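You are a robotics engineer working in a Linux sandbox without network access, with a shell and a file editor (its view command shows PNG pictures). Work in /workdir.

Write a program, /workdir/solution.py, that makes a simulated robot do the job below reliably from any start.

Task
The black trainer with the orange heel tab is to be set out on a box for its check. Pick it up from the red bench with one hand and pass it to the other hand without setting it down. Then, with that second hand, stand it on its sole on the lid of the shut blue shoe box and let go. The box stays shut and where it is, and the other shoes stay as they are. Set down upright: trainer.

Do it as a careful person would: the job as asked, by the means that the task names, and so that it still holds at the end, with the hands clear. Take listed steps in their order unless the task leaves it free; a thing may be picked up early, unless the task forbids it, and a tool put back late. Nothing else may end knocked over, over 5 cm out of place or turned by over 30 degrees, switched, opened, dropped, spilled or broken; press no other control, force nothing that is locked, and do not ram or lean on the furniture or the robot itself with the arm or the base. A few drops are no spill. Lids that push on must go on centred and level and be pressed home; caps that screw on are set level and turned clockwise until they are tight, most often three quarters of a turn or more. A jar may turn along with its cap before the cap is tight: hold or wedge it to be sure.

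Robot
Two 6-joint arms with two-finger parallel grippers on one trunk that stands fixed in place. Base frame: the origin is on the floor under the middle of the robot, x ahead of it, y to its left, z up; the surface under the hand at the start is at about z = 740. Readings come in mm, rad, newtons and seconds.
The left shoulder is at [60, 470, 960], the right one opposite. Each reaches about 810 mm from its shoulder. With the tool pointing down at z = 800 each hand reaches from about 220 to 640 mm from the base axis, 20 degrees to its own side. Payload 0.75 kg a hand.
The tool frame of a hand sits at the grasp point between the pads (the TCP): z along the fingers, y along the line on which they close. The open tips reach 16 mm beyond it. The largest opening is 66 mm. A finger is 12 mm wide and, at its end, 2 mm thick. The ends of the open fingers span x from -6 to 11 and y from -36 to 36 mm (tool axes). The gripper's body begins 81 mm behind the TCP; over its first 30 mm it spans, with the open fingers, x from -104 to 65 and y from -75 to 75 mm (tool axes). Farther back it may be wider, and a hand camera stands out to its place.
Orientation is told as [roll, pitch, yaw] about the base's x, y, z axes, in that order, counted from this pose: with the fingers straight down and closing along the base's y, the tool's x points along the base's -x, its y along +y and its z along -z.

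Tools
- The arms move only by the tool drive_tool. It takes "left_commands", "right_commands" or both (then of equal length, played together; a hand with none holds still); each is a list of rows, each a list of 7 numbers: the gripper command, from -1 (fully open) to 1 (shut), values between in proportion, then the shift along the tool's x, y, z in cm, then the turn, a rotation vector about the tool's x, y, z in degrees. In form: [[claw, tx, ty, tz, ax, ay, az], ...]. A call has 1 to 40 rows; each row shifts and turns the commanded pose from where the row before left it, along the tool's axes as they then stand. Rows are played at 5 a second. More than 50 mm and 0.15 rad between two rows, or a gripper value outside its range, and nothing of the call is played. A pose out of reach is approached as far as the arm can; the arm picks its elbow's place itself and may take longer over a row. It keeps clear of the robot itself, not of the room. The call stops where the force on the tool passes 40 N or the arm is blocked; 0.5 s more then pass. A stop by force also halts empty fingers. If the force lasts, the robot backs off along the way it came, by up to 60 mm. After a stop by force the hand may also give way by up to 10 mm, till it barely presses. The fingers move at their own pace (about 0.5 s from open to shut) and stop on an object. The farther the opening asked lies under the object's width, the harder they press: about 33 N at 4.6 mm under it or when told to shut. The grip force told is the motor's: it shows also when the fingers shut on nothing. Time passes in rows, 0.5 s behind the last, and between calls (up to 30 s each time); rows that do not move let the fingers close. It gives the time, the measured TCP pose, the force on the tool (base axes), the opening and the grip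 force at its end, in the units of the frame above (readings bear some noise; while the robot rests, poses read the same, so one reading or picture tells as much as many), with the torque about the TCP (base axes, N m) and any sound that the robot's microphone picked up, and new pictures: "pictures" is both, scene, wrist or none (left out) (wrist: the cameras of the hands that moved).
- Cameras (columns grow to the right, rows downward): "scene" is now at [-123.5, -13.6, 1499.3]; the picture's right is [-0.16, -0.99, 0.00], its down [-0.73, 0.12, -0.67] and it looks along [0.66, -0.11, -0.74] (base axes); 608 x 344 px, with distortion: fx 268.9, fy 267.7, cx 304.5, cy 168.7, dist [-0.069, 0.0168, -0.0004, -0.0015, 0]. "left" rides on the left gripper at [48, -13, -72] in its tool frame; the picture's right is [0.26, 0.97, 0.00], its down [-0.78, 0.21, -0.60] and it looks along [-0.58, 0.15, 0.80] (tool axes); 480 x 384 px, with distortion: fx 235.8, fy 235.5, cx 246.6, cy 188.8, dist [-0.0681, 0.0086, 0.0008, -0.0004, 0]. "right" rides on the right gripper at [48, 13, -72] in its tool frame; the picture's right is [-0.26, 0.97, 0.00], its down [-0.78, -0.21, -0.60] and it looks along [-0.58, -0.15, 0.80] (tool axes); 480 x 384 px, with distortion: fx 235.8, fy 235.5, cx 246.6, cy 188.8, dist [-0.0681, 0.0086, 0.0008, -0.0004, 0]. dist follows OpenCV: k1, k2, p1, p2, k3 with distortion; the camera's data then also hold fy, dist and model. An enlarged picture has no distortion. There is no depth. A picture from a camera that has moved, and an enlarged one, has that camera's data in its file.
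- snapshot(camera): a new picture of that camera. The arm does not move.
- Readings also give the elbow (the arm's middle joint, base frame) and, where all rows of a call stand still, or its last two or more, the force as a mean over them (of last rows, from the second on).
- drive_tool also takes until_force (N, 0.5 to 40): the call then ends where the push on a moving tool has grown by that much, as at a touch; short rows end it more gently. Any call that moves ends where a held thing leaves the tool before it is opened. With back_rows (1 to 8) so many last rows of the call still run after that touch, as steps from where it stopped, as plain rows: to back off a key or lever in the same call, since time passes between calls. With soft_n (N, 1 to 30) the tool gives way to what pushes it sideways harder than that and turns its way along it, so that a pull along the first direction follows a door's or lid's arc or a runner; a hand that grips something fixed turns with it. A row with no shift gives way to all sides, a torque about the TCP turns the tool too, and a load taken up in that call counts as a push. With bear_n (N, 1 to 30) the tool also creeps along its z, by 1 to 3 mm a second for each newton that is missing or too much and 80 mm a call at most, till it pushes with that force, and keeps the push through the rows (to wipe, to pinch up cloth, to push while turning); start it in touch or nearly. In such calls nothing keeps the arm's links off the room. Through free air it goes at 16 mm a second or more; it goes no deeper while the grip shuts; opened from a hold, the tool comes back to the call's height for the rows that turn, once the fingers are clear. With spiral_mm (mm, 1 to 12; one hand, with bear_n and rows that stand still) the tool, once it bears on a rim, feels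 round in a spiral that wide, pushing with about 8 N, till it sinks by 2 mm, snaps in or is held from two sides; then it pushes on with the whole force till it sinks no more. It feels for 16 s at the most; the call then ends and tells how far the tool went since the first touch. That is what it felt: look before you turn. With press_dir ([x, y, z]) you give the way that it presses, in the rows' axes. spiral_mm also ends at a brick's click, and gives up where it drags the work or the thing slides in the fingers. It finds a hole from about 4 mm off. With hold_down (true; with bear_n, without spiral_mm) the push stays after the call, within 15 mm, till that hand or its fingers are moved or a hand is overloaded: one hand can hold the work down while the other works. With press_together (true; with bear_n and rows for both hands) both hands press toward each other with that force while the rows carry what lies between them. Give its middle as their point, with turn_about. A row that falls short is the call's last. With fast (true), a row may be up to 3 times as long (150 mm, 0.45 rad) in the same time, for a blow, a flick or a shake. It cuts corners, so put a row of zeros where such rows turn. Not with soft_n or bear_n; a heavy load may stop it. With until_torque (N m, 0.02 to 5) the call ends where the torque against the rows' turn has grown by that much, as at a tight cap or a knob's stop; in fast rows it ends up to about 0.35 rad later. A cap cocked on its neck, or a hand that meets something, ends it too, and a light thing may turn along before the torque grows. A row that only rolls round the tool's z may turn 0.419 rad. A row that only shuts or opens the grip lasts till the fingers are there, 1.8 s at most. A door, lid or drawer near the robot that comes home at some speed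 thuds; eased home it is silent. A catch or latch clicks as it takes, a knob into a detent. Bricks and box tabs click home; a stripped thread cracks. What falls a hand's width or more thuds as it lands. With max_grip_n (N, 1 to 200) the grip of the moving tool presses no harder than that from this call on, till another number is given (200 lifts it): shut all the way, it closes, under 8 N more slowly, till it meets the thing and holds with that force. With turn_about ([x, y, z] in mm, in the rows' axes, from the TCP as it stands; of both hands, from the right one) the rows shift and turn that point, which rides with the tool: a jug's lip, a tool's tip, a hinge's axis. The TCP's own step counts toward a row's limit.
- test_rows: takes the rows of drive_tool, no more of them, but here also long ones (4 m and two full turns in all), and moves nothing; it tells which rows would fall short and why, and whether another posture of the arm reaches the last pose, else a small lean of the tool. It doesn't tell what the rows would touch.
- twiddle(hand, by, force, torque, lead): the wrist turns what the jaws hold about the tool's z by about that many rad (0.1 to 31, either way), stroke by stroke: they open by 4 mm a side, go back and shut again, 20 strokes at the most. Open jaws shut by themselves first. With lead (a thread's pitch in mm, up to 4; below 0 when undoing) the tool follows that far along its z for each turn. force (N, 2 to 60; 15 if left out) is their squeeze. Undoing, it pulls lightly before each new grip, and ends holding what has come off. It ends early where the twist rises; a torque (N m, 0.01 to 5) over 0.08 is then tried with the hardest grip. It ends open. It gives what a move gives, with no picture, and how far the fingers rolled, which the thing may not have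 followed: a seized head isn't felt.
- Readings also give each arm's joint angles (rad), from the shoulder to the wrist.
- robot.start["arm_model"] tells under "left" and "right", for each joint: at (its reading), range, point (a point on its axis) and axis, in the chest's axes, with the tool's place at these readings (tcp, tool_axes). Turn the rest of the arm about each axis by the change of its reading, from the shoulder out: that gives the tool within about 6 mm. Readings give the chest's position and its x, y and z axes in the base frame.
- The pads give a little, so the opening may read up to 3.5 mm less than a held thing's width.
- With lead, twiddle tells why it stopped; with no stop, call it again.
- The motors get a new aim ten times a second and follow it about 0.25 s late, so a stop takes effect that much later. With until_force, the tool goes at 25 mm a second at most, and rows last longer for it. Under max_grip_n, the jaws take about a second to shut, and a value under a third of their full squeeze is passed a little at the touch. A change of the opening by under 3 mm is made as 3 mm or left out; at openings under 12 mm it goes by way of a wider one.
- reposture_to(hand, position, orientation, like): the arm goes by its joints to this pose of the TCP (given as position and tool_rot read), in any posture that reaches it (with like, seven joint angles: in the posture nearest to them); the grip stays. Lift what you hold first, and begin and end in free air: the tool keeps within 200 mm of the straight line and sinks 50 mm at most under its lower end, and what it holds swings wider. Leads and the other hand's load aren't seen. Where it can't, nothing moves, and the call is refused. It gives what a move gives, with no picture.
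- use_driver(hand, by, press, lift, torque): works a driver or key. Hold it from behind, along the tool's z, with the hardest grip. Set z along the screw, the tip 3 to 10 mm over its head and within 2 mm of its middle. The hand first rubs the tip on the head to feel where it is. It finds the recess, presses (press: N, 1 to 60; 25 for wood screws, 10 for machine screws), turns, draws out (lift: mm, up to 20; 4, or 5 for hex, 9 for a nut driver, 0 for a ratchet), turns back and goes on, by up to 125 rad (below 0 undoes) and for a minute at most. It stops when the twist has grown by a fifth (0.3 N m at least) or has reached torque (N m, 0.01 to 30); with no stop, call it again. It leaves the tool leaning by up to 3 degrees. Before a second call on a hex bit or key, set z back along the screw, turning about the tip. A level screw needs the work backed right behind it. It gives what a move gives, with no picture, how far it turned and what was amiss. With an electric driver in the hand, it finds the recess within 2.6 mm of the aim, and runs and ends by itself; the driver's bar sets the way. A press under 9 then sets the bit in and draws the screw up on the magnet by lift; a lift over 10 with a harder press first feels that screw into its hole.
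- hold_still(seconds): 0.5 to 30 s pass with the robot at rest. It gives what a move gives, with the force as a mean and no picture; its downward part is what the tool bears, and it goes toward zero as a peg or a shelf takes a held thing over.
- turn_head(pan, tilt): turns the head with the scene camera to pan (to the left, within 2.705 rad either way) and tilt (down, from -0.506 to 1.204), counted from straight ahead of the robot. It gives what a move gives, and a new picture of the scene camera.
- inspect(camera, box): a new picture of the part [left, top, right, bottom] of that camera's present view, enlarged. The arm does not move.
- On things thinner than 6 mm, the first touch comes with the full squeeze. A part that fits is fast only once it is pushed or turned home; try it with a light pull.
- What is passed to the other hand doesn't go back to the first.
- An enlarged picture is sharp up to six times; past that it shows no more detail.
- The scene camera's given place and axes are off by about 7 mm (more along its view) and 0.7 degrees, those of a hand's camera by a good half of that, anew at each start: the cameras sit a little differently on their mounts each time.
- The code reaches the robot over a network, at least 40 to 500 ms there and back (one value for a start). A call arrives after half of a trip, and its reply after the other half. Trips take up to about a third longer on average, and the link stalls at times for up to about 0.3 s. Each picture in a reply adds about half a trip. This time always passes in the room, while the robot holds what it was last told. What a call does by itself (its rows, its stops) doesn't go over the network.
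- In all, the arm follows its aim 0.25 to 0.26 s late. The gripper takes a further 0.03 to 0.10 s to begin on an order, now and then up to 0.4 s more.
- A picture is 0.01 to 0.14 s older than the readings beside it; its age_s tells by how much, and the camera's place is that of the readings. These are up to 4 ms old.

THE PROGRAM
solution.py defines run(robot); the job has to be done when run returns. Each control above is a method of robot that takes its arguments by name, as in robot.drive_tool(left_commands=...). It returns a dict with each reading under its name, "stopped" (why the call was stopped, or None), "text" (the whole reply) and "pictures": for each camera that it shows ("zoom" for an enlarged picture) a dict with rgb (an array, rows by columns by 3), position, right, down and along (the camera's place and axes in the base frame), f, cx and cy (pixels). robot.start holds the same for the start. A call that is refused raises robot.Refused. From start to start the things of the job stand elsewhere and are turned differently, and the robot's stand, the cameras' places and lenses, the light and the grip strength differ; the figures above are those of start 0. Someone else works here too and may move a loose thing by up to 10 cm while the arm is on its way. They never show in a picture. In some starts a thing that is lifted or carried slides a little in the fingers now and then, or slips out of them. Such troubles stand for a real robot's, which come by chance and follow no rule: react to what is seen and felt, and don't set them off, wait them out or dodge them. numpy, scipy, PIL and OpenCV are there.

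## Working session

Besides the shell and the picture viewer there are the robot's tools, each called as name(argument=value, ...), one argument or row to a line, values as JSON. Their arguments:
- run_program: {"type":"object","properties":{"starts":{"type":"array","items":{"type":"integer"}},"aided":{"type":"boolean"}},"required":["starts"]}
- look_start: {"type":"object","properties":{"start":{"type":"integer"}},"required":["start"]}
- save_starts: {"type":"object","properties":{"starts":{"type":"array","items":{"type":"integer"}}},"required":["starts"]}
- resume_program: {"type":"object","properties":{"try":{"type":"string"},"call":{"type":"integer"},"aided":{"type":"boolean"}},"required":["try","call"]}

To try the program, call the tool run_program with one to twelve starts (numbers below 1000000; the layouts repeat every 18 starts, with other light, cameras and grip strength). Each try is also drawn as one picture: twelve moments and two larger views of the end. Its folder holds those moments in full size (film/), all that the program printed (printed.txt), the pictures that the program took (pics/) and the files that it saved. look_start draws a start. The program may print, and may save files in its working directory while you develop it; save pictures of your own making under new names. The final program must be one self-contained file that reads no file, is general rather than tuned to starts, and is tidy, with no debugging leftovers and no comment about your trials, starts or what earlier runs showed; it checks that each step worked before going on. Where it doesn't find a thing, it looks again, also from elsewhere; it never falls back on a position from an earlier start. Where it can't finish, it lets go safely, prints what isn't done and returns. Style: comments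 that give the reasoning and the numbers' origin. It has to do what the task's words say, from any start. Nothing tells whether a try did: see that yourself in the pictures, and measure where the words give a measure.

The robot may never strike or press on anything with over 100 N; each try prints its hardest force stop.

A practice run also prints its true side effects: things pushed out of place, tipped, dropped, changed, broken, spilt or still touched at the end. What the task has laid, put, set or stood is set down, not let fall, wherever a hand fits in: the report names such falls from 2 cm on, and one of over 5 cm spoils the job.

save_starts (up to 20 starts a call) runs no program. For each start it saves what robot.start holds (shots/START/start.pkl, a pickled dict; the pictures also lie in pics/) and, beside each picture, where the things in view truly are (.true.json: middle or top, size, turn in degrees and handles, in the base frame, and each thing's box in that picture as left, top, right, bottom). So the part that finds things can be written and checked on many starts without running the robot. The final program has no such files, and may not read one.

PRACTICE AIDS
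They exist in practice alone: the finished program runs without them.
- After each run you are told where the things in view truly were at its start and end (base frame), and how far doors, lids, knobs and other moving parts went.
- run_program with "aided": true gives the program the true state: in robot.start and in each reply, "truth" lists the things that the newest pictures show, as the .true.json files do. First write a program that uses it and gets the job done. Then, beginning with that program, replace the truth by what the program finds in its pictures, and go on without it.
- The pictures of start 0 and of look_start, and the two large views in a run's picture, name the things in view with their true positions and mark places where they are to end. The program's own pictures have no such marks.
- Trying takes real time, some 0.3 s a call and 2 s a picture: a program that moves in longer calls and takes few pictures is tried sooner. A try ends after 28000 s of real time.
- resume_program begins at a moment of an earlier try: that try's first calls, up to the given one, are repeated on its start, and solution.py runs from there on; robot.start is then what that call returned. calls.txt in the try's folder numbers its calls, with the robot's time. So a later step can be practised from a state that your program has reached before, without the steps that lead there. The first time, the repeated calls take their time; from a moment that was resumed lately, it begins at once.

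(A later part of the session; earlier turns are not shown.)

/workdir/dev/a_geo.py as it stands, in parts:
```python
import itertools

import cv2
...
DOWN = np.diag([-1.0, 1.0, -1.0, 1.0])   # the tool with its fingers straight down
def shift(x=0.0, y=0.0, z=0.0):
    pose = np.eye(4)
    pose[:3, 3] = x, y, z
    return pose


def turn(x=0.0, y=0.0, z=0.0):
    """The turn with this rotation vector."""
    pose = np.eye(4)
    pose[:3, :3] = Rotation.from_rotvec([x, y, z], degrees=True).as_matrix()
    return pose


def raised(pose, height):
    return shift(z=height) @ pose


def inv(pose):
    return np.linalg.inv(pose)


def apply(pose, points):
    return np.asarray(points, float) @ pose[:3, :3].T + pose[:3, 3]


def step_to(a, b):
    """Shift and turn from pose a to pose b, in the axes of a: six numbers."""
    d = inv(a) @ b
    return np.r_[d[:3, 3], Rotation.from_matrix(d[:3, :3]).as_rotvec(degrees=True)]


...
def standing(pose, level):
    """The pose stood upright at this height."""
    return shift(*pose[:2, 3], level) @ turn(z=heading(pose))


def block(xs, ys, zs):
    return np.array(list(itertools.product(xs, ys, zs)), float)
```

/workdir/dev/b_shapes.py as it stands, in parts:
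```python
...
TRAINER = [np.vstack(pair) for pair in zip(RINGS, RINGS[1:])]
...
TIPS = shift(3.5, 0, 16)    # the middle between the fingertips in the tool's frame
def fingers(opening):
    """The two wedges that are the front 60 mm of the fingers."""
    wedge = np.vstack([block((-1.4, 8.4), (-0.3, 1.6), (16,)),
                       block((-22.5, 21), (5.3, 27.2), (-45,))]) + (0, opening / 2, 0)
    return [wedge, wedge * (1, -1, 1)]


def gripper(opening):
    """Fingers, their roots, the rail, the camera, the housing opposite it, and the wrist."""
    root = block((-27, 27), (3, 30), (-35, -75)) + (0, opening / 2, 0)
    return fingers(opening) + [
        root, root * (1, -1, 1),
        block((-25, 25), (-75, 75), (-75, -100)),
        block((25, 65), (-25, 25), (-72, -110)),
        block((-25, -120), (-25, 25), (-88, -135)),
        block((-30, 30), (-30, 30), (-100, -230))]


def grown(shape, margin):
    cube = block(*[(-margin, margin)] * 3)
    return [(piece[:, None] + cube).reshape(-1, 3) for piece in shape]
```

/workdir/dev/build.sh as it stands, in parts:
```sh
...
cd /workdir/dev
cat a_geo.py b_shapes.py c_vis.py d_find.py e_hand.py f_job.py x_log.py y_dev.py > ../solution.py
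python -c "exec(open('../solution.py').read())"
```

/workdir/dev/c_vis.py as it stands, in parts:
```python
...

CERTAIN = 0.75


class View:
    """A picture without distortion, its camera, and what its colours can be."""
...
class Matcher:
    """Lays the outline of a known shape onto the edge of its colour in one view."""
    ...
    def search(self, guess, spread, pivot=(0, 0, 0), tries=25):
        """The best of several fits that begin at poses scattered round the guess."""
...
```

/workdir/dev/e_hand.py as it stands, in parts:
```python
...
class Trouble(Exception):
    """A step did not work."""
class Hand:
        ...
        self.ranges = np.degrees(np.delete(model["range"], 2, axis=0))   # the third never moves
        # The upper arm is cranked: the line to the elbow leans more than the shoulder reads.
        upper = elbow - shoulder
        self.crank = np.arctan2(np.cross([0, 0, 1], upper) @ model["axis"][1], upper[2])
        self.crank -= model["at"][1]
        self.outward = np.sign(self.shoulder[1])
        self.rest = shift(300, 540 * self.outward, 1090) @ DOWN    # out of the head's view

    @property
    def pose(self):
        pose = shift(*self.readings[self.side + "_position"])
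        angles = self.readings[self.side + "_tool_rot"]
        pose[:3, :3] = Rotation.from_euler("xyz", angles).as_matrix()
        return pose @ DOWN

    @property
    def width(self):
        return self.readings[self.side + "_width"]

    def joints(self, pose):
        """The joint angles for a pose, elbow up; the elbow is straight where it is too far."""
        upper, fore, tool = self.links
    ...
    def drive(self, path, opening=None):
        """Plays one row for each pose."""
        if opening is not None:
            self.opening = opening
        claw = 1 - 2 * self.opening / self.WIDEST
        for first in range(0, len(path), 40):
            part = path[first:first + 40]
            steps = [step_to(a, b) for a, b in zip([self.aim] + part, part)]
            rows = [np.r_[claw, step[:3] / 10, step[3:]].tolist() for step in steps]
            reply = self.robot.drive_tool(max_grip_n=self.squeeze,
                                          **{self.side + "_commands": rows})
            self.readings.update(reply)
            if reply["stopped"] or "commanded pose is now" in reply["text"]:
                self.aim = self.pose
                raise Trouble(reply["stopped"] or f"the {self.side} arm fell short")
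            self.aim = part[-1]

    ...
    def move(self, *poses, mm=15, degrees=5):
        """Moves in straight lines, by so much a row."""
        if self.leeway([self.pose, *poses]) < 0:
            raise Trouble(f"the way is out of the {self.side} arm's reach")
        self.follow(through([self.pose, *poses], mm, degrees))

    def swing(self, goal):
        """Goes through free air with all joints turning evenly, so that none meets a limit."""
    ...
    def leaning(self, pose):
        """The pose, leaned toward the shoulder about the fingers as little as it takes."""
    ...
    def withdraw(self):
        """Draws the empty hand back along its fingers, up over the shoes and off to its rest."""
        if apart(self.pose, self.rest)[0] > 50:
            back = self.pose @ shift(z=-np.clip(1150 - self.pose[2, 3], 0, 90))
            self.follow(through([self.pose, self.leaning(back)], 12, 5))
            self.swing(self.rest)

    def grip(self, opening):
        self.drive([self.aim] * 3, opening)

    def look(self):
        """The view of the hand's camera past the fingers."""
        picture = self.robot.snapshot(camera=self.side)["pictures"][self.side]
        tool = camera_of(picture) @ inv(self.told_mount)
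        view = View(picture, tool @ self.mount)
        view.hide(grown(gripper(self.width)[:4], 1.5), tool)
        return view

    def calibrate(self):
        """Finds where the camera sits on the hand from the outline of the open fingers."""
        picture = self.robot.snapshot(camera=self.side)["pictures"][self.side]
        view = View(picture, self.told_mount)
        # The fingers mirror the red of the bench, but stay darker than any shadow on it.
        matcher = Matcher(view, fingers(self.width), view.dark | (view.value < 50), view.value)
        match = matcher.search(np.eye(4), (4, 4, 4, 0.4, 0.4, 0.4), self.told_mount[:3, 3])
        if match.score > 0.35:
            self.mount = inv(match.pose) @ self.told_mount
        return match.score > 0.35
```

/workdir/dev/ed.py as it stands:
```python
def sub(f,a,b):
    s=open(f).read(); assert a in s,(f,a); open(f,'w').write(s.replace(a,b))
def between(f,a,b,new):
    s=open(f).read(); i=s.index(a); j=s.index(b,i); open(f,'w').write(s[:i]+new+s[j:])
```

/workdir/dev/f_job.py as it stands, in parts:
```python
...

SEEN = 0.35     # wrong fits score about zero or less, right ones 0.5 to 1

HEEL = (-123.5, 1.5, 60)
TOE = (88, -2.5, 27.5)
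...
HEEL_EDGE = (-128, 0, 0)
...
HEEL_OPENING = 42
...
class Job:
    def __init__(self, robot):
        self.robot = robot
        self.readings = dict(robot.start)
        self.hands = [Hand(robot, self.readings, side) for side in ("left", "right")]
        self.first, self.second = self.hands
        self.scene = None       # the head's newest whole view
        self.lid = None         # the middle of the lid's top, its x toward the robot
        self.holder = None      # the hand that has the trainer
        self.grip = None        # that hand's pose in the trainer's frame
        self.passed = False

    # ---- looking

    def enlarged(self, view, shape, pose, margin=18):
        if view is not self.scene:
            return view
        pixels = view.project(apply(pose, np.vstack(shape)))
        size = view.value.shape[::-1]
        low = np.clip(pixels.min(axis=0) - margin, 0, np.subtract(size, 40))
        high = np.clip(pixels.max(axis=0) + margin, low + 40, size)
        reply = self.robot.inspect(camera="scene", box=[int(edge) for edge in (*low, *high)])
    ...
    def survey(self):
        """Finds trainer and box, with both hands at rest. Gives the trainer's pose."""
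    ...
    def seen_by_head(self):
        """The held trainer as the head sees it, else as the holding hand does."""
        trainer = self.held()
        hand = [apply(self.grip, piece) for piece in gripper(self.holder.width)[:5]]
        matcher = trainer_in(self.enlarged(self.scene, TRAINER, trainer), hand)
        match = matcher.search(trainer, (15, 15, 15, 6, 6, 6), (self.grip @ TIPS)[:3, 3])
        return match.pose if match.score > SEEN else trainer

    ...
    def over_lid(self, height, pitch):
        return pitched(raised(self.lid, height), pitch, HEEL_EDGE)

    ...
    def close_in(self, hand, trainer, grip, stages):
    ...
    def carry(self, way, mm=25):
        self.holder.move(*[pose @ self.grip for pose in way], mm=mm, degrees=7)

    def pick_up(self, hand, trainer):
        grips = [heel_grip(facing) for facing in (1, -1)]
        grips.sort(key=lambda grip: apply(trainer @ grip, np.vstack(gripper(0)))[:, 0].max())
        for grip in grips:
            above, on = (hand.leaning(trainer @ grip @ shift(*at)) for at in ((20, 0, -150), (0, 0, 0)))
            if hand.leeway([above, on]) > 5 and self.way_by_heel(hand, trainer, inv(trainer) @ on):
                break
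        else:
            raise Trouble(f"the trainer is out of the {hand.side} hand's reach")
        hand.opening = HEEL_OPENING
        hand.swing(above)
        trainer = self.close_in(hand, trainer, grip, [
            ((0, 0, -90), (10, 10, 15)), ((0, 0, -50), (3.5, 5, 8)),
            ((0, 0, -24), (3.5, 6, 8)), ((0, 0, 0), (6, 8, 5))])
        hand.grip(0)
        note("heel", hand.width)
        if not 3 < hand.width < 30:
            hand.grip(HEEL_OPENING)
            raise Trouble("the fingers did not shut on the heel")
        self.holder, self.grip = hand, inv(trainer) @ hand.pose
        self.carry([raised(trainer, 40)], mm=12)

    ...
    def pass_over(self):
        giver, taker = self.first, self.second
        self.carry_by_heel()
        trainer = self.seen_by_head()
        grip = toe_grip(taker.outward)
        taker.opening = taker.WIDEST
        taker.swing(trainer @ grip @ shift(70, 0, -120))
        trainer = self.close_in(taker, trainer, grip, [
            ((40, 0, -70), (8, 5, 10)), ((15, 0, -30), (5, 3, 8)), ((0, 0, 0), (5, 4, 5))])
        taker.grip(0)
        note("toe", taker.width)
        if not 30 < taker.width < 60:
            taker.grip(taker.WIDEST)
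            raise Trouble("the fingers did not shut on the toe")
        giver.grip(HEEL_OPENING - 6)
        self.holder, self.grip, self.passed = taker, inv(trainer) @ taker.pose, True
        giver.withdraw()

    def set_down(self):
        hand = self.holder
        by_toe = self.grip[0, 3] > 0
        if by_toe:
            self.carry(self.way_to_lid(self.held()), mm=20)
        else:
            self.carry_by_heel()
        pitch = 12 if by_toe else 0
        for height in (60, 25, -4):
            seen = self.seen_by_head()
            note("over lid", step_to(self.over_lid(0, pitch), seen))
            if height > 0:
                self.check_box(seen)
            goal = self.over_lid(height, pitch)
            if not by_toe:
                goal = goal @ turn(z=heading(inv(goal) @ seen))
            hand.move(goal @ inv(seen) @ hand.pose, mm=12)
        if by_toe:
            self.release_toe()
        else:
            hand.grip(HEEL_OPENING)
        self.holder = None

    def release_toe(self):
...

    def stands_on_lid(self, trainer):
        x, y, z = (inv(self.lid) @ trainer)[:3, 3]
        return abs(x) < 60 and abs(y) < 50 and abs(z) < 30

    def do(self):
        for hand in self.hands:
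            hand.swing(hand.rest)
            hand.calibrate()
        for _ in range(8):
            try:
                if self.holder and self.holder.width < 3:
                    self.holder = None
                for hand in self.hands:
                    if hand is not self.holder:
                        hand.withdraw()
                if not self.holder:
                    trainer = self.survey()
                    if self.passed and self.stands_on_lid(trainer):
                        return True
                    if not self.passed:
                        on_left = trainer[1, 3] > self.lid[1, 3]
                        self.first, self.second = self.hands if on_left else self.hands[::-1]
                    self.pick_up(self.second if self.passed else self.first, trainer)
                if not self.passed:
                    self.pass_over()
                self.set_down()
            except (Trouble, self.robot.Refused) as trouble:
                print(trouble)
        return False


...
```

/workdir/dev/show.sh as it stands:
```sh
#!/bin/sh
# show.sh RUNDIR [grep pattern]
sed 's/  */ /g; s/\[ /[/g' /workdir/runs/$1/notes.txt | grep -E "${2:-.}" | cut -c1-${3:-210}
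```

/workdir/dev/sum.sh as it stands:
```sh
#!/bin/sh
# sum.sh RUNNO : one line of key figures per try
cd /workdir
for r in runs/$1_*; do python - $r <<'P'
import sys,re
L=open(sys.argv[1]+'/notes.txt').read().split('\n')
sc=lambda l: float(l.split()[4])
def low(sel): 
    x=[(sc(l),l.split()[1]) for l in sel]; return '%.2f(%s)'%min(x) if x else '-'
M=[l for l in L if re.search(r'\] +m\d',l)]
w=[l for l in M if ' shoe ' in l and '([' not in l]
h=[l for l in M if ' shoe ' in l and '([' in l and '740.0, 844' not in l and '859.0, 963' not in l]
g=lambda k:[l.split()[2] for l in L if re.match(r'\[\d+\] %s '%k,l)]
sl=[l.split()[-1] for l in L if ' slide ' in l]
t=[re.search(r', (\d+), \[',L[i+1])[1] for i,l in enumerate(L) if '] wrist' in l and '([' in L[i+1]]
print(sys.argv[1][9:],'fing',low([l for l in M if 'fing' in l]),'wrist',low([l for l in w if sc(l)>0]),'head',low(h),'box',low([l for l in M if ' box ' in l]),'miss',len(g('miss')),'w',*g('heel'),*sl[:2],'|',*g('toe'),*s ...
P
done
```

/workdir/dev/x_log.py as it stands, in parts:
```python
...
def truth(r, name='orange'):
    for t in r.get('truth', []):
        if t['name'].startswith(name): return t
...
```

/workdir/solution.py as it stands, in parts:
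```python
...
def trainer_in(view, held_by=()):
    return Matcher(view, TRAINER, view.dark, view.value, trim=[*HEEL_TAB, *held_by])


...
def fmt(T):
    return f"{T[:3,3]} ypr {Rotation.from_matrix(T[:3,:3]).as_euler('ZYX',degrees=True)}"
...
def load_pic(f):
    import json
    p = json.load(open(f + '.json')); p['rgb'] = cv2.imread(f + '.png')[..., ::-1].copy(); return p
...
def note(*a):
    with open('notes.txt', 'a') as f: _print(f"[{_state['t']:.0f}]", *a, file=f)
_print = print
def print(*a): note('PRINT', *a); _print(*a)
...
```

View /tmp/m.png

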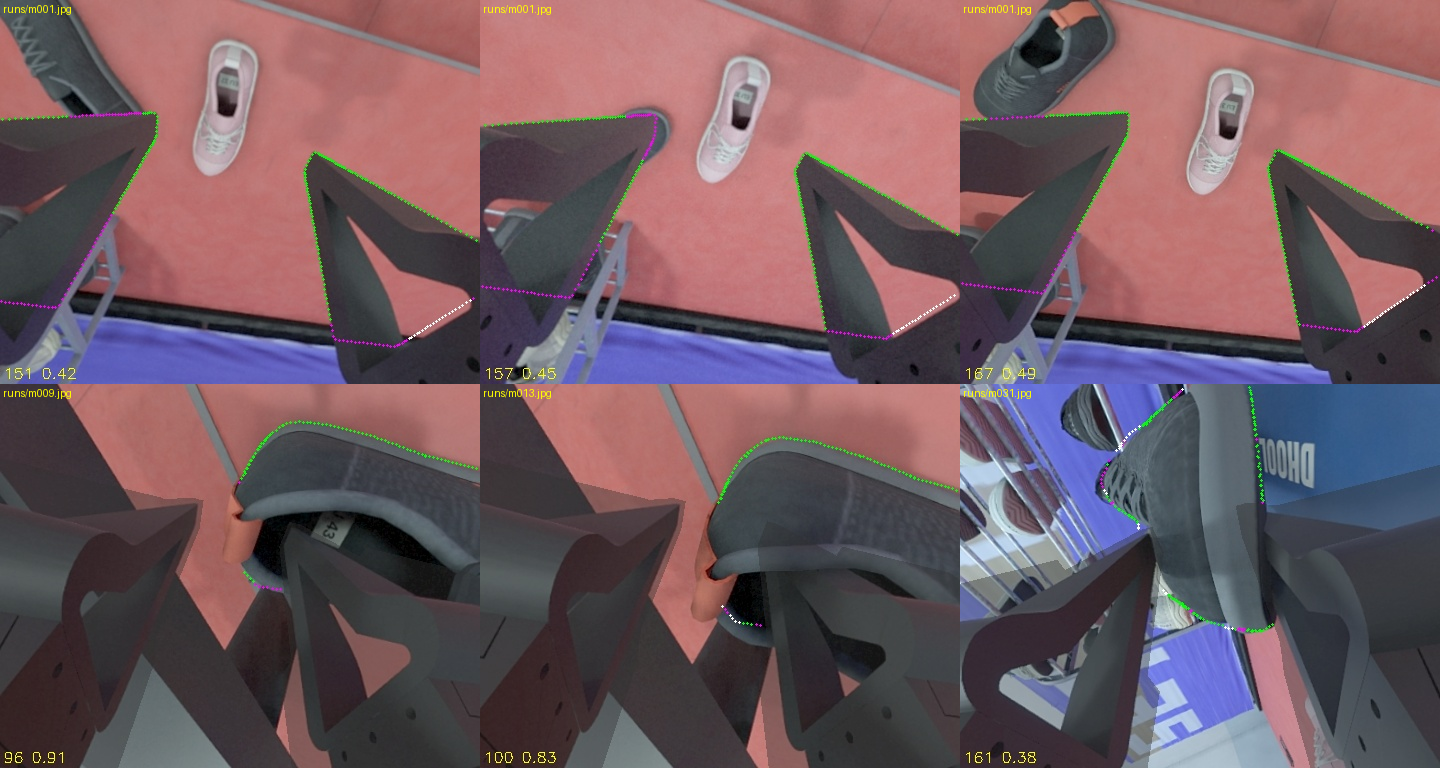

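```bash
cd /workdir/dev && python - <<'E'
from ed import *
sub('c_vis.py','CERTAIN = 0.75\n','''SEEN = 0.35
CERTAIN = 0.75
''')
sub('a_geo.py','import itertools\n','import contextlib\nimport itertools\n')
f='e_hand.py'
s=open(f).read(); s=s[:s.index('    def calibrate')]+'''    def calibrate(self):
        """Finds where the camera sits on the hand from the outline of the open fingers.

        Where dark things lie behind the fingers, the hand turns to another background.
        """
        best = SEEN
        for angle in (0, 40, -40):
            self.swing(self.rest @ turn(z=-angle * self.outward))
            view = View(self.picture(), self.told_mount)
            # The fingers mirror the red of the bench, but stay darker than any shadow on it.
            matcher = Matcher(view, fingers(self.width), view.dark | (view.value < 50), view.value,
                              trim=roots(self.width))
            match = matcher.search(np.eye(4), (4, 4, 4, 0.4, 0.4, 0.4), self.told_mount[:3, 3])
            if match.score > best:
                best, self.mount = match.score, inv(match.pose) @ self.told_mount
            if best > CERTAIN:
                break
'''
open(f,'w').write(s)
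sub(f,'''    def look(self):
        """The view of the hand's camera past the fingers."""
        picture = self.robot.snapshot(camera=self.side)["pictures"][self.side]
''','''    def picture(self):
        return self.robot.snapshot(camera=self.side)["pictures"][self.side]

    def look(self):
        """The view of the hand's camera past the fingers."""
        picture = self.picture()
''')
sub(f,'grown(gripper(self.width)[:4], 1.5)','grown(fingers(self.width) + roots(self.width), 1.5)')
between('b_shapes.py','def gripper','def grown','''def roots(opening):
    """The rear parts of the fingers."""
    root = block((-27, 27), (3, 30), (-35, -75)) + (0, opening / 2, 0)
    return [root, root * (1, -1, 1)]


def gripper(opening):
    return fingers(opening) + roots(opening) + [
        block((-25, 25), (-75, 75), (-75, -100)),       # the rail
        block((25, 65), (-25, 25), (-72, -110)),        # the camera
        block((-25, -120), (-25, 25), (-88, -135)),     # the housing opposite it
        block((-30, 30), (-30, 30), (-100, -230))]      # the wrist


''')
f='f_job.py'
sub(f,'''SEEN = 0.35     # wrong fits score about zero or less, right ones 0.5 to 1

''','')
sub(f,'gripper(self.holder.width)[:5]','gripper(self.holder.width)')
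sub(f,'((0, 0, 0), (6, 8, 5))','((0, 0, 0), (7, 8, 12))')
between(f,'        if by_toe:\n            self.release_toe()','    def stands_on_lid','''        self.release(self.seen_by_head())

    def release(self, trainer):
        hand = self.holder
        if not self.by_toe:
            hand.grip(HEEL_OPENING)
            self.holder = None
            return
        note("over lid", step_to(self.over_lid(0, 12), trainer))
        to_arm = hand.pose @ inv(trainer @ self.grip)
        up = np.sign(self.grip[2, 1])
        tip = self.grip @ TIPS @ shift(y=up * hand.width / 2)
        dip = np.degrees(np.arcsin(-tip[2, 2]))
        note("tip", tip[:3, 3], dip)
        flat = standing(trainer @ shift(*HEEL_EDGE), self.lid[2, 3]) @ inv(shift(*HEEL_EDGE))
        rolled = to_arm @ flat @ tip @ turn(x=up * (52 - dip)) @ inv(TIPS @ shift(y=up * 60 / 2))
        hand.squeeze = 5
        for height in (9, 0):
            hand.move(raised(rolled, height), mm=5, degrees=4)
        note("rolled", step_to(rolled, hand.pose), hand.width, self.readings[hand.side + "_force"], self.readings[hand.side + "_grasp_force"])
        note("wrist", fmt(inv(trainer_in(hand.look()).search(to_arm @ flat, (10, 10, 10, 5, 5, 5), TOE).pose) @ hand.pose @ TIPS))
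        note("over lid", step_to(self.lid, trainer_in(self.enlarged(self.scene, TRAINER, flat)).search(flat, (10, 10, 10, 5, 5, 5)).pose))
        hand.grip(hand.WIDEST)
        self.holder = None
        hand.move(shift(*flat[:3, :3] @ (45, 0, 22)) @ hand.pose, mm=10)

    def put_back(self):
        hand = self.holder
        place = self.over_lid(0, 12) if self.by_toe else self.taken_from
        with contextlib.suppress(Trouble):
            hand.swing(hand.leaning(raised(place, 100 if self.by_toe else 180) @ self.grip))
            self.carry([place], mm=12)
        self.release(hand.pose @ inv(self.grip))

    def clear_hands(self):
        if self.holder and self.holder.width < 3:
            self.holder = None
        for hand in self.hands:
            if hand is not self.holder:
                hand.withdraw()

''')
sub(f,'''        by_toe = self.grip[0, 3] > 0
        if by_toe:''','''        if self.by_toe:''')
sub(f,'12 if by_toe else','12 if self.by_toe else')
sub(f,'if not by_toe:','if not self.by_toe:')
sub(f,'''    # ---- looking
''','''    @property
    def by_toe(self):
        return self.grip[0, 3] > 0

    # ---- looking
''')
sub(f,'''        self.passed = False
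''','''        self.taken_from = None  # where it stood when it was picked up
        self.passed = False
''')
sub(f,'''self.holder, self.grip = hand, inv(trainer) @ hand.pose''','''self.holder, self.grip, self.taken_from = hand, inv(trainer) @ hand.pose, trainer''')
sub(f,'        hand.grip(0)\n','        hand.shut()\n')
sub(f,'        taker.grip(0)\n','        taker.shut()\n')
sub('e_hand.py','''    def picture(self):''','''    def shut(self):
        self.squeeze = self.FIRM
        self.grip(0)

    def picture(self):''')
sub('e_hand.py','''            reply = self.robot.drive_tool(max_grip_n=self.squeeze,
                                          **{self.side + "_commands": rows})
''','''            try:
                reply = self.robot.drive_tool(max_grip_n=self.squeeze,
                                              **{self.side + "_commands": rows})
            except self.robot.Refused as refusal:
                raise Trouble(refusal) from refusal
''')
s=open(f).read(); s=s[:s.index('    def do(self)')]+'''    def advance(self):
        """Goes on from where the job stands. Tells whether it has seen the job done."""
        self.clear_hands()
        if not self.holder:
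            trainer = self.survey()
            if self.passed and self.stands_on_lid(trainer):
                return True
            if not self.passed:
                on_left = trainer[1, 3] > self.lid[1, 3]
                self.first, self.second = self.hands if on_left else self.hands[::-1]
            self.pick_up(self.second if self.passed else self.first, trainer)
        if not self.passed:
            self.pass_over()
        self.set_down()
        return False


def run(robot):
    job = Job(robot)
    for hand in job.hands:
        with contextlib.suppress(Trouble):
            hand.calibrate()
    for _ in range(10):
        try:
            if job.advance():
                print("done")
                return
        except Trouble as trouble:
            print(trouble)
    with contextlib.suppress(Trouble):
        job.clear_hands()
        if job.holder:
            job.put_back()
            job.clear_hands()
    print("NOT DONE")
'''
open(f,'w').write(s)
E
./build.sh
cat > /tmp/t15.py <<'E'
exec(open('../solution.py').read())
Matcher.search=_search
import glob
rb=pickle.load(open('../shots/0/start.pkl','rb'))
class Rb: start=rb
J=Job(Rb)
for run in sorted(glob.glob('../runs/016_*')):
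    o=[]
    for H in J.hands:
        f=sorted(glob.glob(run+f'/pics/*{H.side}.png'))[1]
        view=View(load_pic(f[:-4]),H.told_mount)
        m=Matcher(view, fingers(65.9), view.dark | (view.value < 50), view.value,trim=roots(65.9)).search(np.eye(4), (8, 8, 8, 2, 2, 2), H.told_mount[:3, 3])
        o.append(f'{m.count} {m.score:.2f}')
    _print(run,o)
E
python /tmp/t15.py
```

```text
../runs/016_start19 ['115 0.80', '152 1.00']
../runs/016_start20 ['150 0.90', '163 0.99']
../runs/016_start22 ['123 0.75', '162 0.99']
../runs/016_start23 ['139 0.98', '151 0.97']
../runs/016_start24 ['144 0.95', '154 0.98']
../runs/016_start26 ['113 0.72', '157 0.99']
../runs/016_start27 ['135 0.90', '146 0.97']
../runs/016_start29 ['167 0.92', '161 0.97']
../runs/016_start30 ['150 0.99', '148 0.97']
../runs/016_start32 ['170 0.98', '147 0.99']
../runs/016_start33 ['154 0.99', '166 0.99']
../runs/016_start35 ['121 0.78', '155 1.00']
```

run_program(
  starts=[23,26,36,37,38,39,40,42,43,45,46,49],
  aided=true,
)

```text
start 23: the program ran to its end; ended at 127 s after 66 calls; force stops 0; side effects: none; picture: runs/017_start23/film.png
truly, at the start (base frame, mm): orange-tabbed trainer middle [362.0, 286.0, 792.0], turned -44.0 degrees; box lid middle [460.0, -12.0, 842.0], turned 0.0 degrees; shoe box middle [460.0, -12.0, 798.0], turned 0.0 degrees
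truly, at the end (base frame, mm): orange-tabbed trainer middle [436.0, -5.0, 911.0], turned 179.0 degrees; box lid middle [460.0, -12.0, 842.0], turned 0.0 degrees; gym shoe middle [420.0, 586.0, 790.0], turned 0.0 degrees
done

start 26: the program ran to its end; ended at 89 s after 63 calls; force stops 0; side effects: none; picture: runs/017_start26/film.png
truly, at the start (base frame, mm): orange-tabbed trainer middle [396.0, 371.0, 792.0], turned -155.0 degrees; box lid middle [460.0, -35.0, 842.0], turned 0.0 degrees; gym shoe middle [420.0, 563.0, 790.0], turned 0.0 degrees
truly, at the end (base frame, mm): orange-tabbed trainer middle [458.0, -34.0, 911.0], turned -180.0 degrees; box lid middle [460.0, -35.0, 842.0], turned 0.0 degrees; gym shoe middle [420.0, 563.0, 790.0], turned 0.0 degrees
done

start 36: the program ran to its end; ended at 118 s after 67 calls; force stops 0; side effects: none; picture: runs/017_start36/film.png
truly, at the start (base frame, mm): orange-tabbed trainer middle [424.0, 211.0, 792.0], turned 105.0 degrees; box lid middle [512.0, -150.0, 842.0], turned 0.0 degrees; shoe box middle [512.0, -150.0, 798.0], turned 0.0 degrees; gym shoe middle [472.0, 448.0, 790.0], turned 0.0 degrees
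truly, at the end (base frame, mm): orange-tabbed trainer middle [500.0, -147.0, 911.0], turned 175.0 degrees; box lid middle [512.0, -150.0, 842.0], turned 0.0 degrees; gym shoe middle [472.0, 448.0, 790.0], turned 0.0 degrees
done

start 37: the program ran to its end; ended at 188 s after 118 calls; force stops 0; side effects: none; picture: runs/017_start37/film.png
truly, at the start (base frame, mm): orange-tabbed trainer middle [542.0, 379.0, 792.0], turned 149.0 degrees; box lid middle [460.0, -24.0, 842.0], turned 0.0 degrees; shoe box middle [460.0, -24.0, 798.0], turned 0.0 degrees
truly, at the end (base frame, mm): orange-tabbed trainer middle [442.0, -25.0, 911.0], turned -178.0 degrees; box lid middle [460.0, -24.0, 842.0], turned 0.0 degrees; gym shoe middle [420.0, 574.0, 790.0], turned 0.0 degrees; scrubbing brush middle [387.0, -829.0, 782.0], turned -10.0 degrees
the trainer is not where the left hand expects it
stopped in row 14 (left hand): the held thing left the tool; the commanded pose is now the measured one
stopped in row 4 (left hand): the held thing left the tool; the commanded pose is now the measured one
done

start 38: the program ran to its end; ended at 108 s after 63 calls; force stops 0; side effects: none; picture: runs/017_start38/film.png
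truly, at the start (base frame, mm): orange-tabbed trainer middle [485.0, 216.0, 792.0], turned -64.0 degrees; box lid middle [410.0, -97.0, 842.0], turned 0.0 degrees; shoe box middle [410.0, -97.0, 798.0], turned 0.0 degrees; gym shoe middle [370.0, 501.0, 790.0], turned 0.0 degrees; trail shoe middle [788.0, 231.0, 1017.0], turned 1.0 degrees; green-striped trainer middle [781.0, 232.0, 1187.0], turned 0.0 degrees
truly, at the end (base frame, mm): orange-tabbed trainer middle [406.0, -97.0, 911.0], turned 177.0 degrees; box lid middle [410.0, -97.0, 842.0], turned 0.0 degrees; gym shoe middle [370.0, 501.0, 790.0], turned 0.0 degrees
done

start 39: the program ran to its end; ended at 84 s after 66 calls; force stops 0; side effects: shoe orange l was dropped, not set down; orange-tabbed trainer was let fall 6 cm into its place; picture: runs/017_start39/film.png
truly, at the start (base frame, mm): orange-tabbed trainer middle [371.0, 83.0, 792.0], turned 143.0 degrees; box lid middle [511.0, -200.0, 842.0], turned 0.0 degrees; shoe box middle [511.0, -200.0, 798.0], turned 0.0 degrees; gym shoe middle [471.0, 398.0, 790.0], turned 0.0 degrees; panelled trainer middle [832.0, -206.0, 1184.0], turned 4.0 degrees
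truly, at the end (base frame, mm): orange-tabbed trainer middle [486.0, 12.0, 792.0], turned 144.0 degrees; box lid middle [511.0, -200.0, 842.0], turned 0.0 degrees; gym shoe middle [471.0, 398.0, 790.0], turned 0.0 degrees
the trainer is not where the left hand expects it
stopped in row 8 (left hand): the held thing left the tool; the commanded pose is now the measured one
the trainer is out of the left hand's reach
the trainer is out of the left hand's reach
the trainer is out of the left hand's reach
the trainer is out of the left hand's reach
the trainer is out of the left hand's reach
the trainer is out of the left hand's reach
the trainer is out of the left hand's reach
the trainer is out of the left hand's reach
NOT DONE

start 40: the program ran to its end; ended at 122 s after 73 calls; force stops 0; side effects: none; picture: runs/017_start40/film.png
truly, at the start (base frame, mm): orange-tabbed trainer middle [414.0, 309.0, 792.0], turned -102.0 degrees; box lid middle [410.0, -82.0, 842.0], turned 0.0 degrees; shoe box middle [410.0, -82.0, 798.0], turned 0.0 degrees
truly, at the end (base frame, mm): orange-tabbed trainer middle [408.0, -82.0, 911.0], turned 179.0 degrees; box lid middle [410.0, -82.0, 842.0], turned 0.0 degrees; gym shoe middle [370.0, 516.0, 790.0], turned 0.0 degrees
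done

start 42: the program ran to its end; ended at 114 s after 68 calls; force stops 0; side effects: none; picture: runs/017_start42/film.png
truly, at the start (base frame, mm): orange-tabbed trainer middle [395.0, 296.0, 792.0], turned -39.0 degrees; box lid middle [510.0, -61.0, 842.0], turned 0.0 degrees; shoe box middle [510.0, -61.0, 798.0], turned 0.0 degrees; gym shoe middle [470.0, 537.0, 790.0], turned 0.0 degrees
truly, at the end (base frame, mm): orange-tabbed trainer middle [503.0, -64.0, 911.0], turned -180.0 degrees; box lid middle [510.0, -61.0, 842.0], turned 0.0 degrees; gym shoe middle [470.0, 537.0, 790.0], turned 0.0 degrees; scrubbing brush middle [437.0, -829.0, 782.0], turned -10.0 degrees
done

start 43: the program ran to its end; ended at 107 s after 63 calls; force stops 0; side effects: none; picture: runs/017_start43/film.png
truly, at the start (base frame, mm): orange-tabbed trainer middle [345.0, 154.0, 792.0], turned 110.0 degrees; box lid middle [403.0, -150.0, 842.0], turned 0.0 degrees; shoe box middle [403.0, -150.0, 798.0], turned 0.0 degrees
truly, at the end (base frame, mm): orange-tabbed trainer middle [393.0, -144.0, 911.0], turned -179.0 degrees; box lid middle [403.0, -150.0, 842.0], turned 0.0 degrees; gym shoe middle [363.0, 448.0, 790.0], turned 0.0 degrees
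done

start 45: the program ran to its end; ended at 129 s after 67 calls; force stops 0; side effects: none; picture: runs/017_start45/film.png
truly, at the start (base frame, mm): orange-tabbed trainer middle [451.0, 269.0, 792.0], turned -46.0 degrees; box lid middle [410.0, -69.0, 842.0], turned 0.0 degrees; shoe box middle [410.0, -69.0, 798.0], turned 0.0 degrees; panelled trainer middle [782.0, -106.0, 1184.0], turned 4.0 degrees
truly, at the end (base frame, mm): orange-tabbed trainer middle [410.0, -64.0, 911.0], turned -179.0 degrees; box lid middle [410.0, -69.0, 842.0], turned 0.0 degrees; gym shoe middle [370.0, 529.0, 790.0], turned 0.0 degrees; scrubbing brush middle [337.0, -829.0, 782.0], turned -10.0 degrees
done

start 46: the program ran to its end; ended at 105 s after 67 calls; force stops 0; side effects: none; picture: runs/017_start46/film.png
truly, at the start (base frame, mm): orange-tabbed trainer middle [392.0, 139.0, 792.0], turned 169.0 degrees; box lid middle [460.0, -289.0, 842.0], turned 0.0 degrees; shoe box middle [460.0, -289.0, 798.0], turned 0.0 degrees; gym shoe middle [420.0, 309.0, 790.0], turned 0.0 degrees
truly, at the end (base frame, mm): orange-tabbed trainer middle [454.0, -295.0, 911.0], turned -178.0 degrees; box lid middle [460.0, -289.0, 842.0], turned 0.0 degrees; gym shoe middle [420.0, 309.0, 790.0], turned 0.0 degrees; scrubbing brush middle [387.0, -829.0, 782.0], turned -10.0 degrees; shoe box middle [460.0, -289.0, 798.0], turned 0.0 degrees
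done

start 49: the program ran to its end; ended at 132 s after 74 calls; force stops 0; side effects: none; picture: runs/017_start49/film.png
truly, at the start (base frame, mm): orange-tabbed trainer middle [468.0, 113.0, 792.0], turned 97.0 degrees; box lid middle [420.0, -200.0, 842.0], turned 0.0 degrees; shoe box middle [420.0, -200.0, 798.0], turned 0.0 degrees; gym shoe middle [380.0, 398.0, 790.0], turned 0.0 degrees
truly, at the end (base frame, mm): orange-tabbed trainer middle [413.0, -196.0, 911.0], turned -180.0 degrees; box lid middle [420.0, -200.0, 842.0], turned 0.0 degrees; gym shoe middle [380.0, 398.0, 790.0], turned 0.0 degrees
the trainer is not where the left hand expects it
done
```

```bash
cd /workdir; dev/sum.sh 017; echo; dev/show.sh 017_start39 | grep -v follow | head -40 | cut -c1-170; echo; dev/show.sh 017_start37 | grep -v follow| grep -B7 -A3 "PRINT stopped" | cut -c1-170
```

```text
start23 fing 0.97(m002) wrist 0.62(m029) head 0.55(m032) box 0.73(m026) miss 9 w 15.6 15.6 15.2 | 41.6 39.6 tilt 3 prints 0
start26 fing 0.73(m001) wrist 0.70(m028) head 0.70(m014) box 0.74(m022) miss 7 w 17.2 17.2 17.1 | 41.8 40.0 tilt 2 prints 0
start36 fing 0.96(m001) wrist 0.44(m021) head 0.42(m033) box 0.84(m024) miss 10 w 16.2 16.1 16.0 | 43.0 38.8 tilt 5 prints 0
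start37 fing 0.81(m001) wrist 0.44(m039) head 0.61(m058) box 0.73(m052) miss 20 w 14.1 13.3 14.1 13.3 9.2 | 42.2 40.0 tilt 4 prints 3
start38 fing 0.97(m002) wrist 0.62(m027) head 0.65(m013) box 0.89(m035) miss 7 w 17.9 17.9 16.8 | 41.7 39.4 tilt 2 prints 0
start39 fing 0.91(m001) wrist 0.83(m016) head - box 0.94(m033) miss 9 w 14.7 13.0 | 13.0 tilt prints 10
start40 fing 0.76(m001) wrist 0.62(m019) head 0.64(m013) box 0.79(m021) miss 7 w 14.2 13.5 13.5 | 41.9 39.4 tilt 2 prints 0
start42 fing 0.97(m001) wrist 0.64(m019) head 0.72(m033) box 0.84(m027) miss 10 w 13.9 13.5 13.2 | 41.6 40.3 tilt 2 prints 0
start43 fing 0.97(m002) wrist 0.63(m019) head 0.55(m031) box 0.84(m034) miss 8 w 17.0 16.8 16.8 | 42.3 39.1 tilt 1 prints 0
start45 fing 0.79(m001) wrist 0.36(m028) head 0.62(m014) box 0.72(m022) miss 8 w 14.0 13.4 10.7 | 42.2 38.4 tilt 0 prints 0
start46 fing 0.98(m002) wrist 0.63(m006) head 0.63(m033) box 0.86(m036) miss 10 w 14.0 14.0 14.0 | 42.7 39.5 tilt 1 prints 0
start49 fing 0.98(m001) wrist 0.56(m034) head 0.55(m037) box 0.90(m040) miss 9 w 13.2 12.6 10.6 | 42.4 39.6 tilt 2 prints 1

[4] m001 fing 158 0.91 [4.2 -1.7 -6.4] ypr [0.4 -0. -0.1] moved [4.4 -1.6 -6.3 -0.1 -0. 0.4] 
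[8] m002 fing 159 1.00 [1.3 -3.4 -1.5] ypr [-0.1 0.1 0.1] moved [1.3 -3.4 -1.6 0.1 0.1 -0.1] 
[9] m003 shoe 182 0.97 [357.3 77.1 726.7] ypr [142. -0.5 0.2] moved [-3.9 -9.9 -13.3 0.2 -0.5 2. ] ([371.0, 83.0, 792.0], 143.0, 0, [740.0, 844.0])
[9] m004 shoe 92 0.18 [355. 64.7 741.7] ypr [-27.6 -0.2 0.2] moved [10.1 -1.1 1.7 0.2 -0.1 12.4] ([371.0, 83.0, 792.0], 143.0, 0, [740.0, 844.0])
[9] m005 box 199 0.95 [499.2 -204.3 725.5] ypr [-179.8 -0.7 0.3] moved [0.9 1.7 -4.8 0.1 -0.2 0.1] 
[15] m006 shoe 94 1.00 [369.4 72.2 742. ] ypr [143.4 0.1 0.4] moved [-11.7 -6.8 16.7 0.2 0.6 1.4] 
[18] m007 shoe 18 -0.22 [367.6 64.7 740.3] ypr [143.8 0. 0.9] moved [-3.1 5.6 -1.8 0.5 -0. 0.4] 
[18] PRINT the trainer is not where the left hand expects it
[28] m008 shoe 178 0.98 [409.1 23.7 727.4] ypr [142.2 -0.6 0.2] moved [-11.5 -6.3 -12.6 0.1 -0.6 -7.8] ([425.0, 29.0, 792.0], 143.0, 0, [740.0, 844.0])
[28] m009 shoe 97 0.13 [408.5 10.1 742.8] ypr [-27.8 -0.2 0. ] moved [17.8 -5.8 2.8 0. -0.2 2.2] ([425.0, 29.0, 792.0], 143.0, 0, [740.0, 844.0])
[28] m010 box 200 0.96 [499.4 -204.4 725.2] ypr [0.2 0.7 -0.3] moved [-1.1 -1.7 -4.6 -0. 0.3 0. ] 
[34] m011 shoe 81 0.91 [424.7 18.3 742. ] ypr [143.3 -0.3 -0.6] moved [-15.1 -6.9 15.6 -0.7 0.4 1.1] 
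[37] m012 shoe 54 0.84 [424.1 17.9 743.3] ypr [143.3 -0. -0.9] moved [0.5 1.1 1.8 -0.3 0.2 0. ] 
[37] miss (0, 0, -90) [-0.8 1.7 -0.7 0.1 -0.4 -0.3]
[39] m013 shoe 49 1.00 [423.8 23.5 743.4] ypr [143.3 0. -1. ] moved [3.7 -4.2 0.2 -0.1 0.1 -0. ] 
[39] miss (0, 0, -50) [-9.9 5.6 -0.1 -1.4 -0.7 0.3]
[40] m014 shoe 74 0.99 [422.1 25.8 744.7] ypr [143.4 -0.5 -0.2] moved [2.2 -1.9 0.1 0.8 -0.5 0.1] 
[40] miss (0, 0, -50) [-5.5 -5.8 8.6 0.5 0.9 0.9]
[42] m015 shoe 72 0.84 [421. 27.3 746.7] ypr [143.6 -0.7 0.1] moved [1.6 -1.4 1.4 0.4 -0.2 0.2] 
[42] miss (0, 0, -50) [-3.6 -8.6 14.6 -0.1 0.4 0.8]
[44] m016 shoe 65 0.83 [422.2 26.9 746.5] ypr [143.6 -1. 0.5] moved [-1.5 -0.7 -0.9 0.3 -0.3 -0. ] 
[44] miss (0, 0, -50) [-1.4 -1. -3.2 0.5 0.4 0.1]
[46] m017 shoe 74 0.91 [421.3 29.7 749.6] ypr [143.4 -1.1 0.5] moved [2.2 -1.4 2.9 0.1 -0.1 -0.2] 
[46] miss (0, 0, -24) [-2.8 3.5 0.4 -1.4 -0.1 0.2]
[48] m018 shoe 96 0.97 [420.4 33.6 750.1] ypr [143.3 -0.9 0.4] moved [3.3 -2.3 0.8 -0.1 0.2 -0.1] 
[48] miss (0, 0, 0) [-7.8 4.1 0.8 -2.3 -0.7 0.2]
[50] m019 shoe 93 0.94 [422.5 36. 749.8] ypr [143.2 -1. 0.5] moved [-0.3 -3.1 -0.3 0.1 -0. -0.1] 
[50] miss (0, 0, 0) [-7.2 0.3 -3.2 0.2 -0.3 0. ]
[51] m020 shoe 95 0.99 [423. 36.2 750.8] ypr [143.2 -1.1 0.7] moved [-0.4 -0.5 0.7 0.1 -0.1 -0. ] 
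[51] miss (0, 0, 0) [-6.4 1.5 -2.4 0.6 -0.2 0.2]
[53] heel 14.7
[55] m021 shoe 68 0.83 [437. 45.4 766.1] ypr [141.2 4. -3.2] moved [-1.7 -2.5 0.4 -3.4 6.5 -2. ] 
[55] slide [-2. 0.5 -0.7 6.4 -1.9 -3.7] 13.0
[55] goal [390. 115.6 980. ] ypr [-140. -30. -0.]
[59] REPLY ["left joints allow a turn about the tool's z of: [1.571, -4.363]", 'stopped in row 8 (left hand): the held thing left the tool; the commanded pose is now the 
[59] PRINT stopped in row 8 (left hand): the held thing left the tool; the commanded pose is now the measured one
[68] m022 shoe 185 0.97 [469. 7.1 727. ] ypr [144. -0.8 0.1] moved [-8.2 -3.7 -13. 0.1 -0.8 -6. ] ([486.0, 12.0, 792.0], 144.0, 0, [740.0, 844.0])
[68] m023 shoe 99 0.14 [472.6 -8. 740.6] ypr [-25.6 -0.2 0.1] moved [18.9 -7.5 0.6 0.1 -0.2 4.4] ([486.0, 12.0, 792.0], 144.0, 0, [740.0, 844.0])
[68] m024 box 201 0.95 [499.3 -204.5 725.4] ypr [-179.9 -0.7 0.4] moved [1.1 1.9 -4.6 0.2 -0.3 0. ] 
[68] PRINT the trainer is out of the left hand's reach

[46] m017 shoe 98 1.00 [477.8 377.3 742.6] ypr [143.7 0.5 2.6] moved [0.4 -0.5 0.8 0.7 0.7 -0.7] 
[46] miss (0, 0, 0) [-0.6 0.3 0.1 0.7 0.8 -0.5]
[48] heel 14.1
[50] m018 shoe 80 1.00 [481.1 380.6 765.2] ypr [139.6 2.7 5.1] moved [0. 0.4 -1.2 2.1 2.9 -4.2] 
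[50] slide [-0.6 1.5 -0.9 3. 3.4 -3.2] 13.3
[50] goal [390. 216.5 980. ] ypr [-125. -30. -0.]
[54] REPLY ["left joints allow a turn about the tool's z of: [1.571, -4.363]", 'stopped in row 14 (left hand): the held thing left the tool; the commanded pose is now the
[54] PRINT stopped in row 14 (left hand): the held thing left the tool; the commanded pose is now the measured one
[63] m019 shoe 152 0.83 [589.1 295.3 751.4] ypr [161.4 0.7 -0.5] moved [-1.3 0.5 11.4 -0.5 0.8 -8.6] ([585.0, 295.0, 792.0], 163.0, 0, [740.0, 844.0])
[63] m020 shoe 47 -0.18 [604.3 286.8 742.8] ypr [-11.5 -0.4 0.1] moved [17.7 -6.3 2.8 0.1 -0.4 -1.5] ([585.0, 295.0, 792.0], 163.0, 0, [740.0, 844.0])
[63] m021 box 193 0.95 [462.8 -23.5 754.1] ypr [-0.1 -1. 0.2] moved [-7.8 -0.5 6.2 0.2 -0.6 -0.1] 
--
[81] m028 shoe 95 1.00 [581.9 302.1 741. ] ypr [159.9 1.4 2.8] moved [-1. -0.5 -0.8 0.4 0.5 -0.2] 
[81] miss (0, 0, 0) [-1.5 0.8 -3.2 0.4 0.3 -0. ]
[82] heel 13.3
[84] m029 shoe 42 0.64 [584.3 306.9 753.3] ypr [160.2 6.3 1. ] moved [2.4 -2.6 -2.2 -1.8 6.4 -0.1] 
[84] slide [-2.1 5. -0.9 6.5 -1.6 -0.7] 9.2
[84] goal [390. 176.5 980. ] ypr [-140. -30. -0.]
[88] REPLY ["left joints allow a turn about the tool's z of: [1.396, -4.538]", 'stopped in row 4 (left hand): the held thing left the tool; the commanded pose is now the 
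[88] PRINT stopped in row 4 (left hand): the held thing left the tool; the commanded pose is now the measured one
[97] m030 shoe 150 0.83 [591.6 297.8 751.2] ypr [162.9 0.6 -0.5] moved [-3.2 -2.4 11.2 -0.5 0.6 -7.1] ([587.0, 297.0, 792.0], 164.0, 0, [740.0, 844.0])
[97] m031 shoe 49 -0.23 [600.5 296.7 746.3] ypr [-17. -0.3 -0.1] moved [12.2 2.8 6.3 -0.1 -0.3 -7. ] ([587.0, 297.0, 792.0], 164.0, 0, [740.0, 844.0])
[97] m032 box 193 0.95 [462.8 -23.5 754.1] ypr [-0.1 -1. 0.2] moved [-7.8 -0.5 6.1 0.2 -0.6 -0.1] 
```

View /workdir/runs/017_start39/film.png

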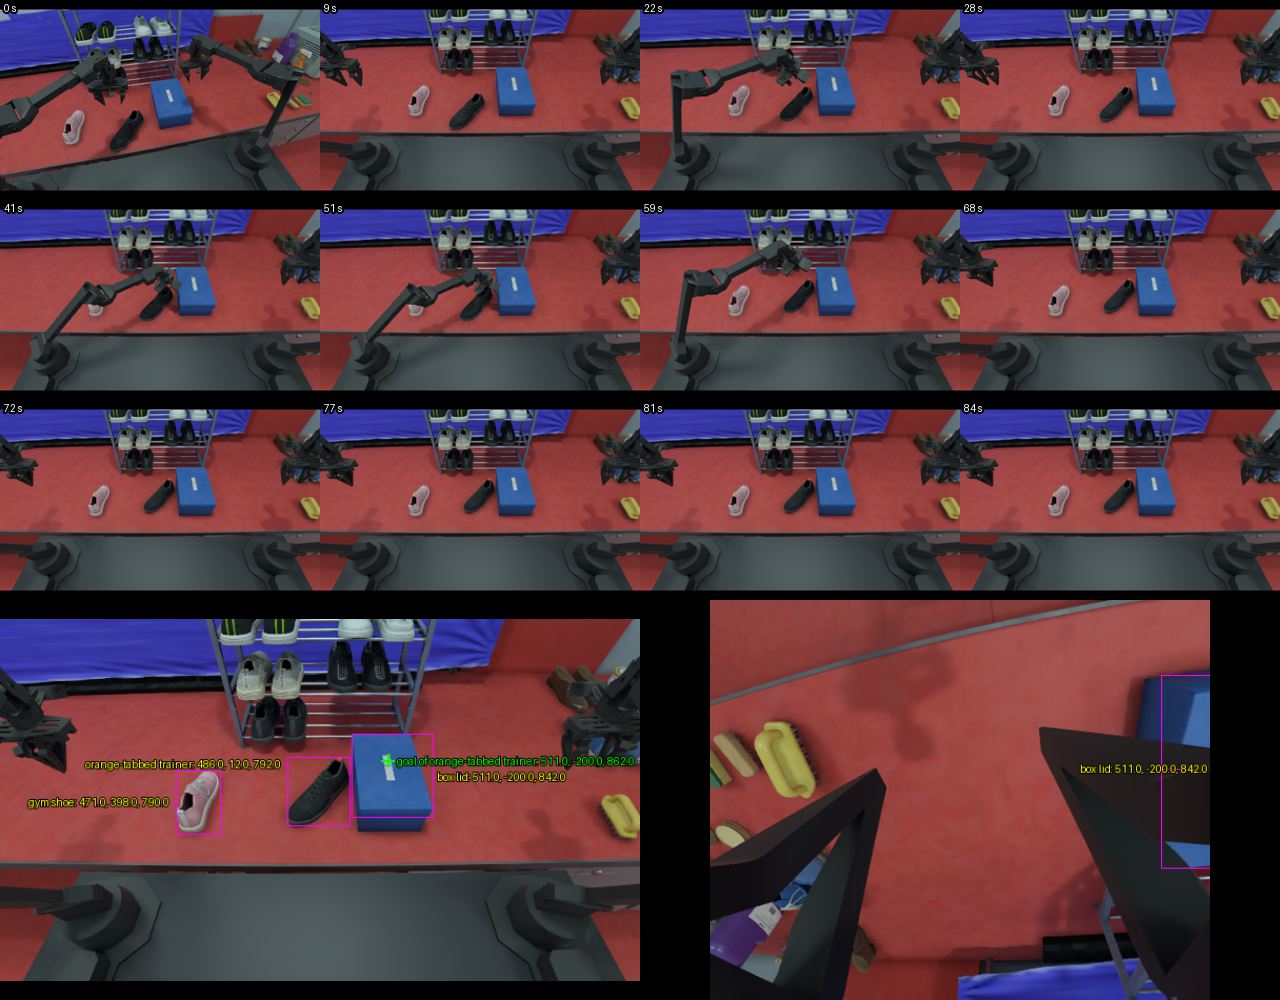

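```bash
cd /workdir/dev && cat > e8.py <<'E'

def run(robot):
    job = Job(robot)
    for hand in job.hands: hand.calibrate()
    hand = job.first
    trainer = job.survey()
    def tr(): 
        t = truth(robot.inspect(camera='scene', box=[100, 60, 400, 300])); return t['tilt'], t['foot_top_z']
    for z, lean, opening in VARIANTS:
      try:
        x = -123.5 + (z - 60) * 0.3
        grips = [shift(x, 1.5, z) @ turn(y=lean) @ turn(z=90 * f) @ DOWN @ inv(TIPS) @ shift(x=2) for f in (1, -1)]
        grips.sort(key=lambda grip: apply(trainer @ grip, np.vstack(gripper(0)))[:, 0].max())
        grip = grips[0]
        hand.opening = opening; hand.squeeze = 200
        hand.swing(hand.leaning(trainer @ grip @ shift(20, 0, -150)))
        trainer = job.close_in(hand, trainer, grip, [((0, 0, -90), (10, 10, 15)), ((0, 0, z - 110), (3.5, 5, 8)), ((0, 0, z - 84), (3.5, 6, 8)), ((0, 0, 0), (7, 8, 12))])
        miss = step_to(hand.leaning(trainer @ grip), hand.pose); F = job.readings['left_force']
        hand.shut()
        out = [f"w{hand.width} f{job.readings['left_grasp_force']}"]
        at = hand.pose
        hand.move(raised(at, 45), mm=12)
        try:
            for n in (200, 24, 19, 15, 12, 9):
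                hand.squeeze = n
                hand.drive([hand.aim] * 12)
                t = tr(); out.append(f"{n}: w{hand.width} t{t[0]} z{t[1][0]:.0f}")
                if t[1][0] < 743: break
        except Trouble as e: out.append('lost')
        note('RESULT', z, lean, opening, miss[:3], F, *out)
        hand.squeeze = 200
        if hand.width > 3: hand.move(raised(at, 8), mm=12)
        hand.grip(42)
        hand.move(hand.leaning(hand.pose @ shift(z=-90)))
      except Trouble as e:
        note('RESULT', z, lean, e); hand.grip(42); hand.withdraw(); trainer = job.survey()
VARIANTS = [(60, 20, 42), (60, 20, 42), (52, 20, 42), (68, 20, 42), (60, 10, 42), (52, 10, 42), (60, 30, 42), (52, 30, 42), (60, 0, 42), (46, 20, 48)]
E
cat a_geo.py b_shapes.py c_vis.py d_find.py e_hand.py f_job.py e8.py x_log.py y_dev.py > ../solution.py
```

```text
(no output)
```

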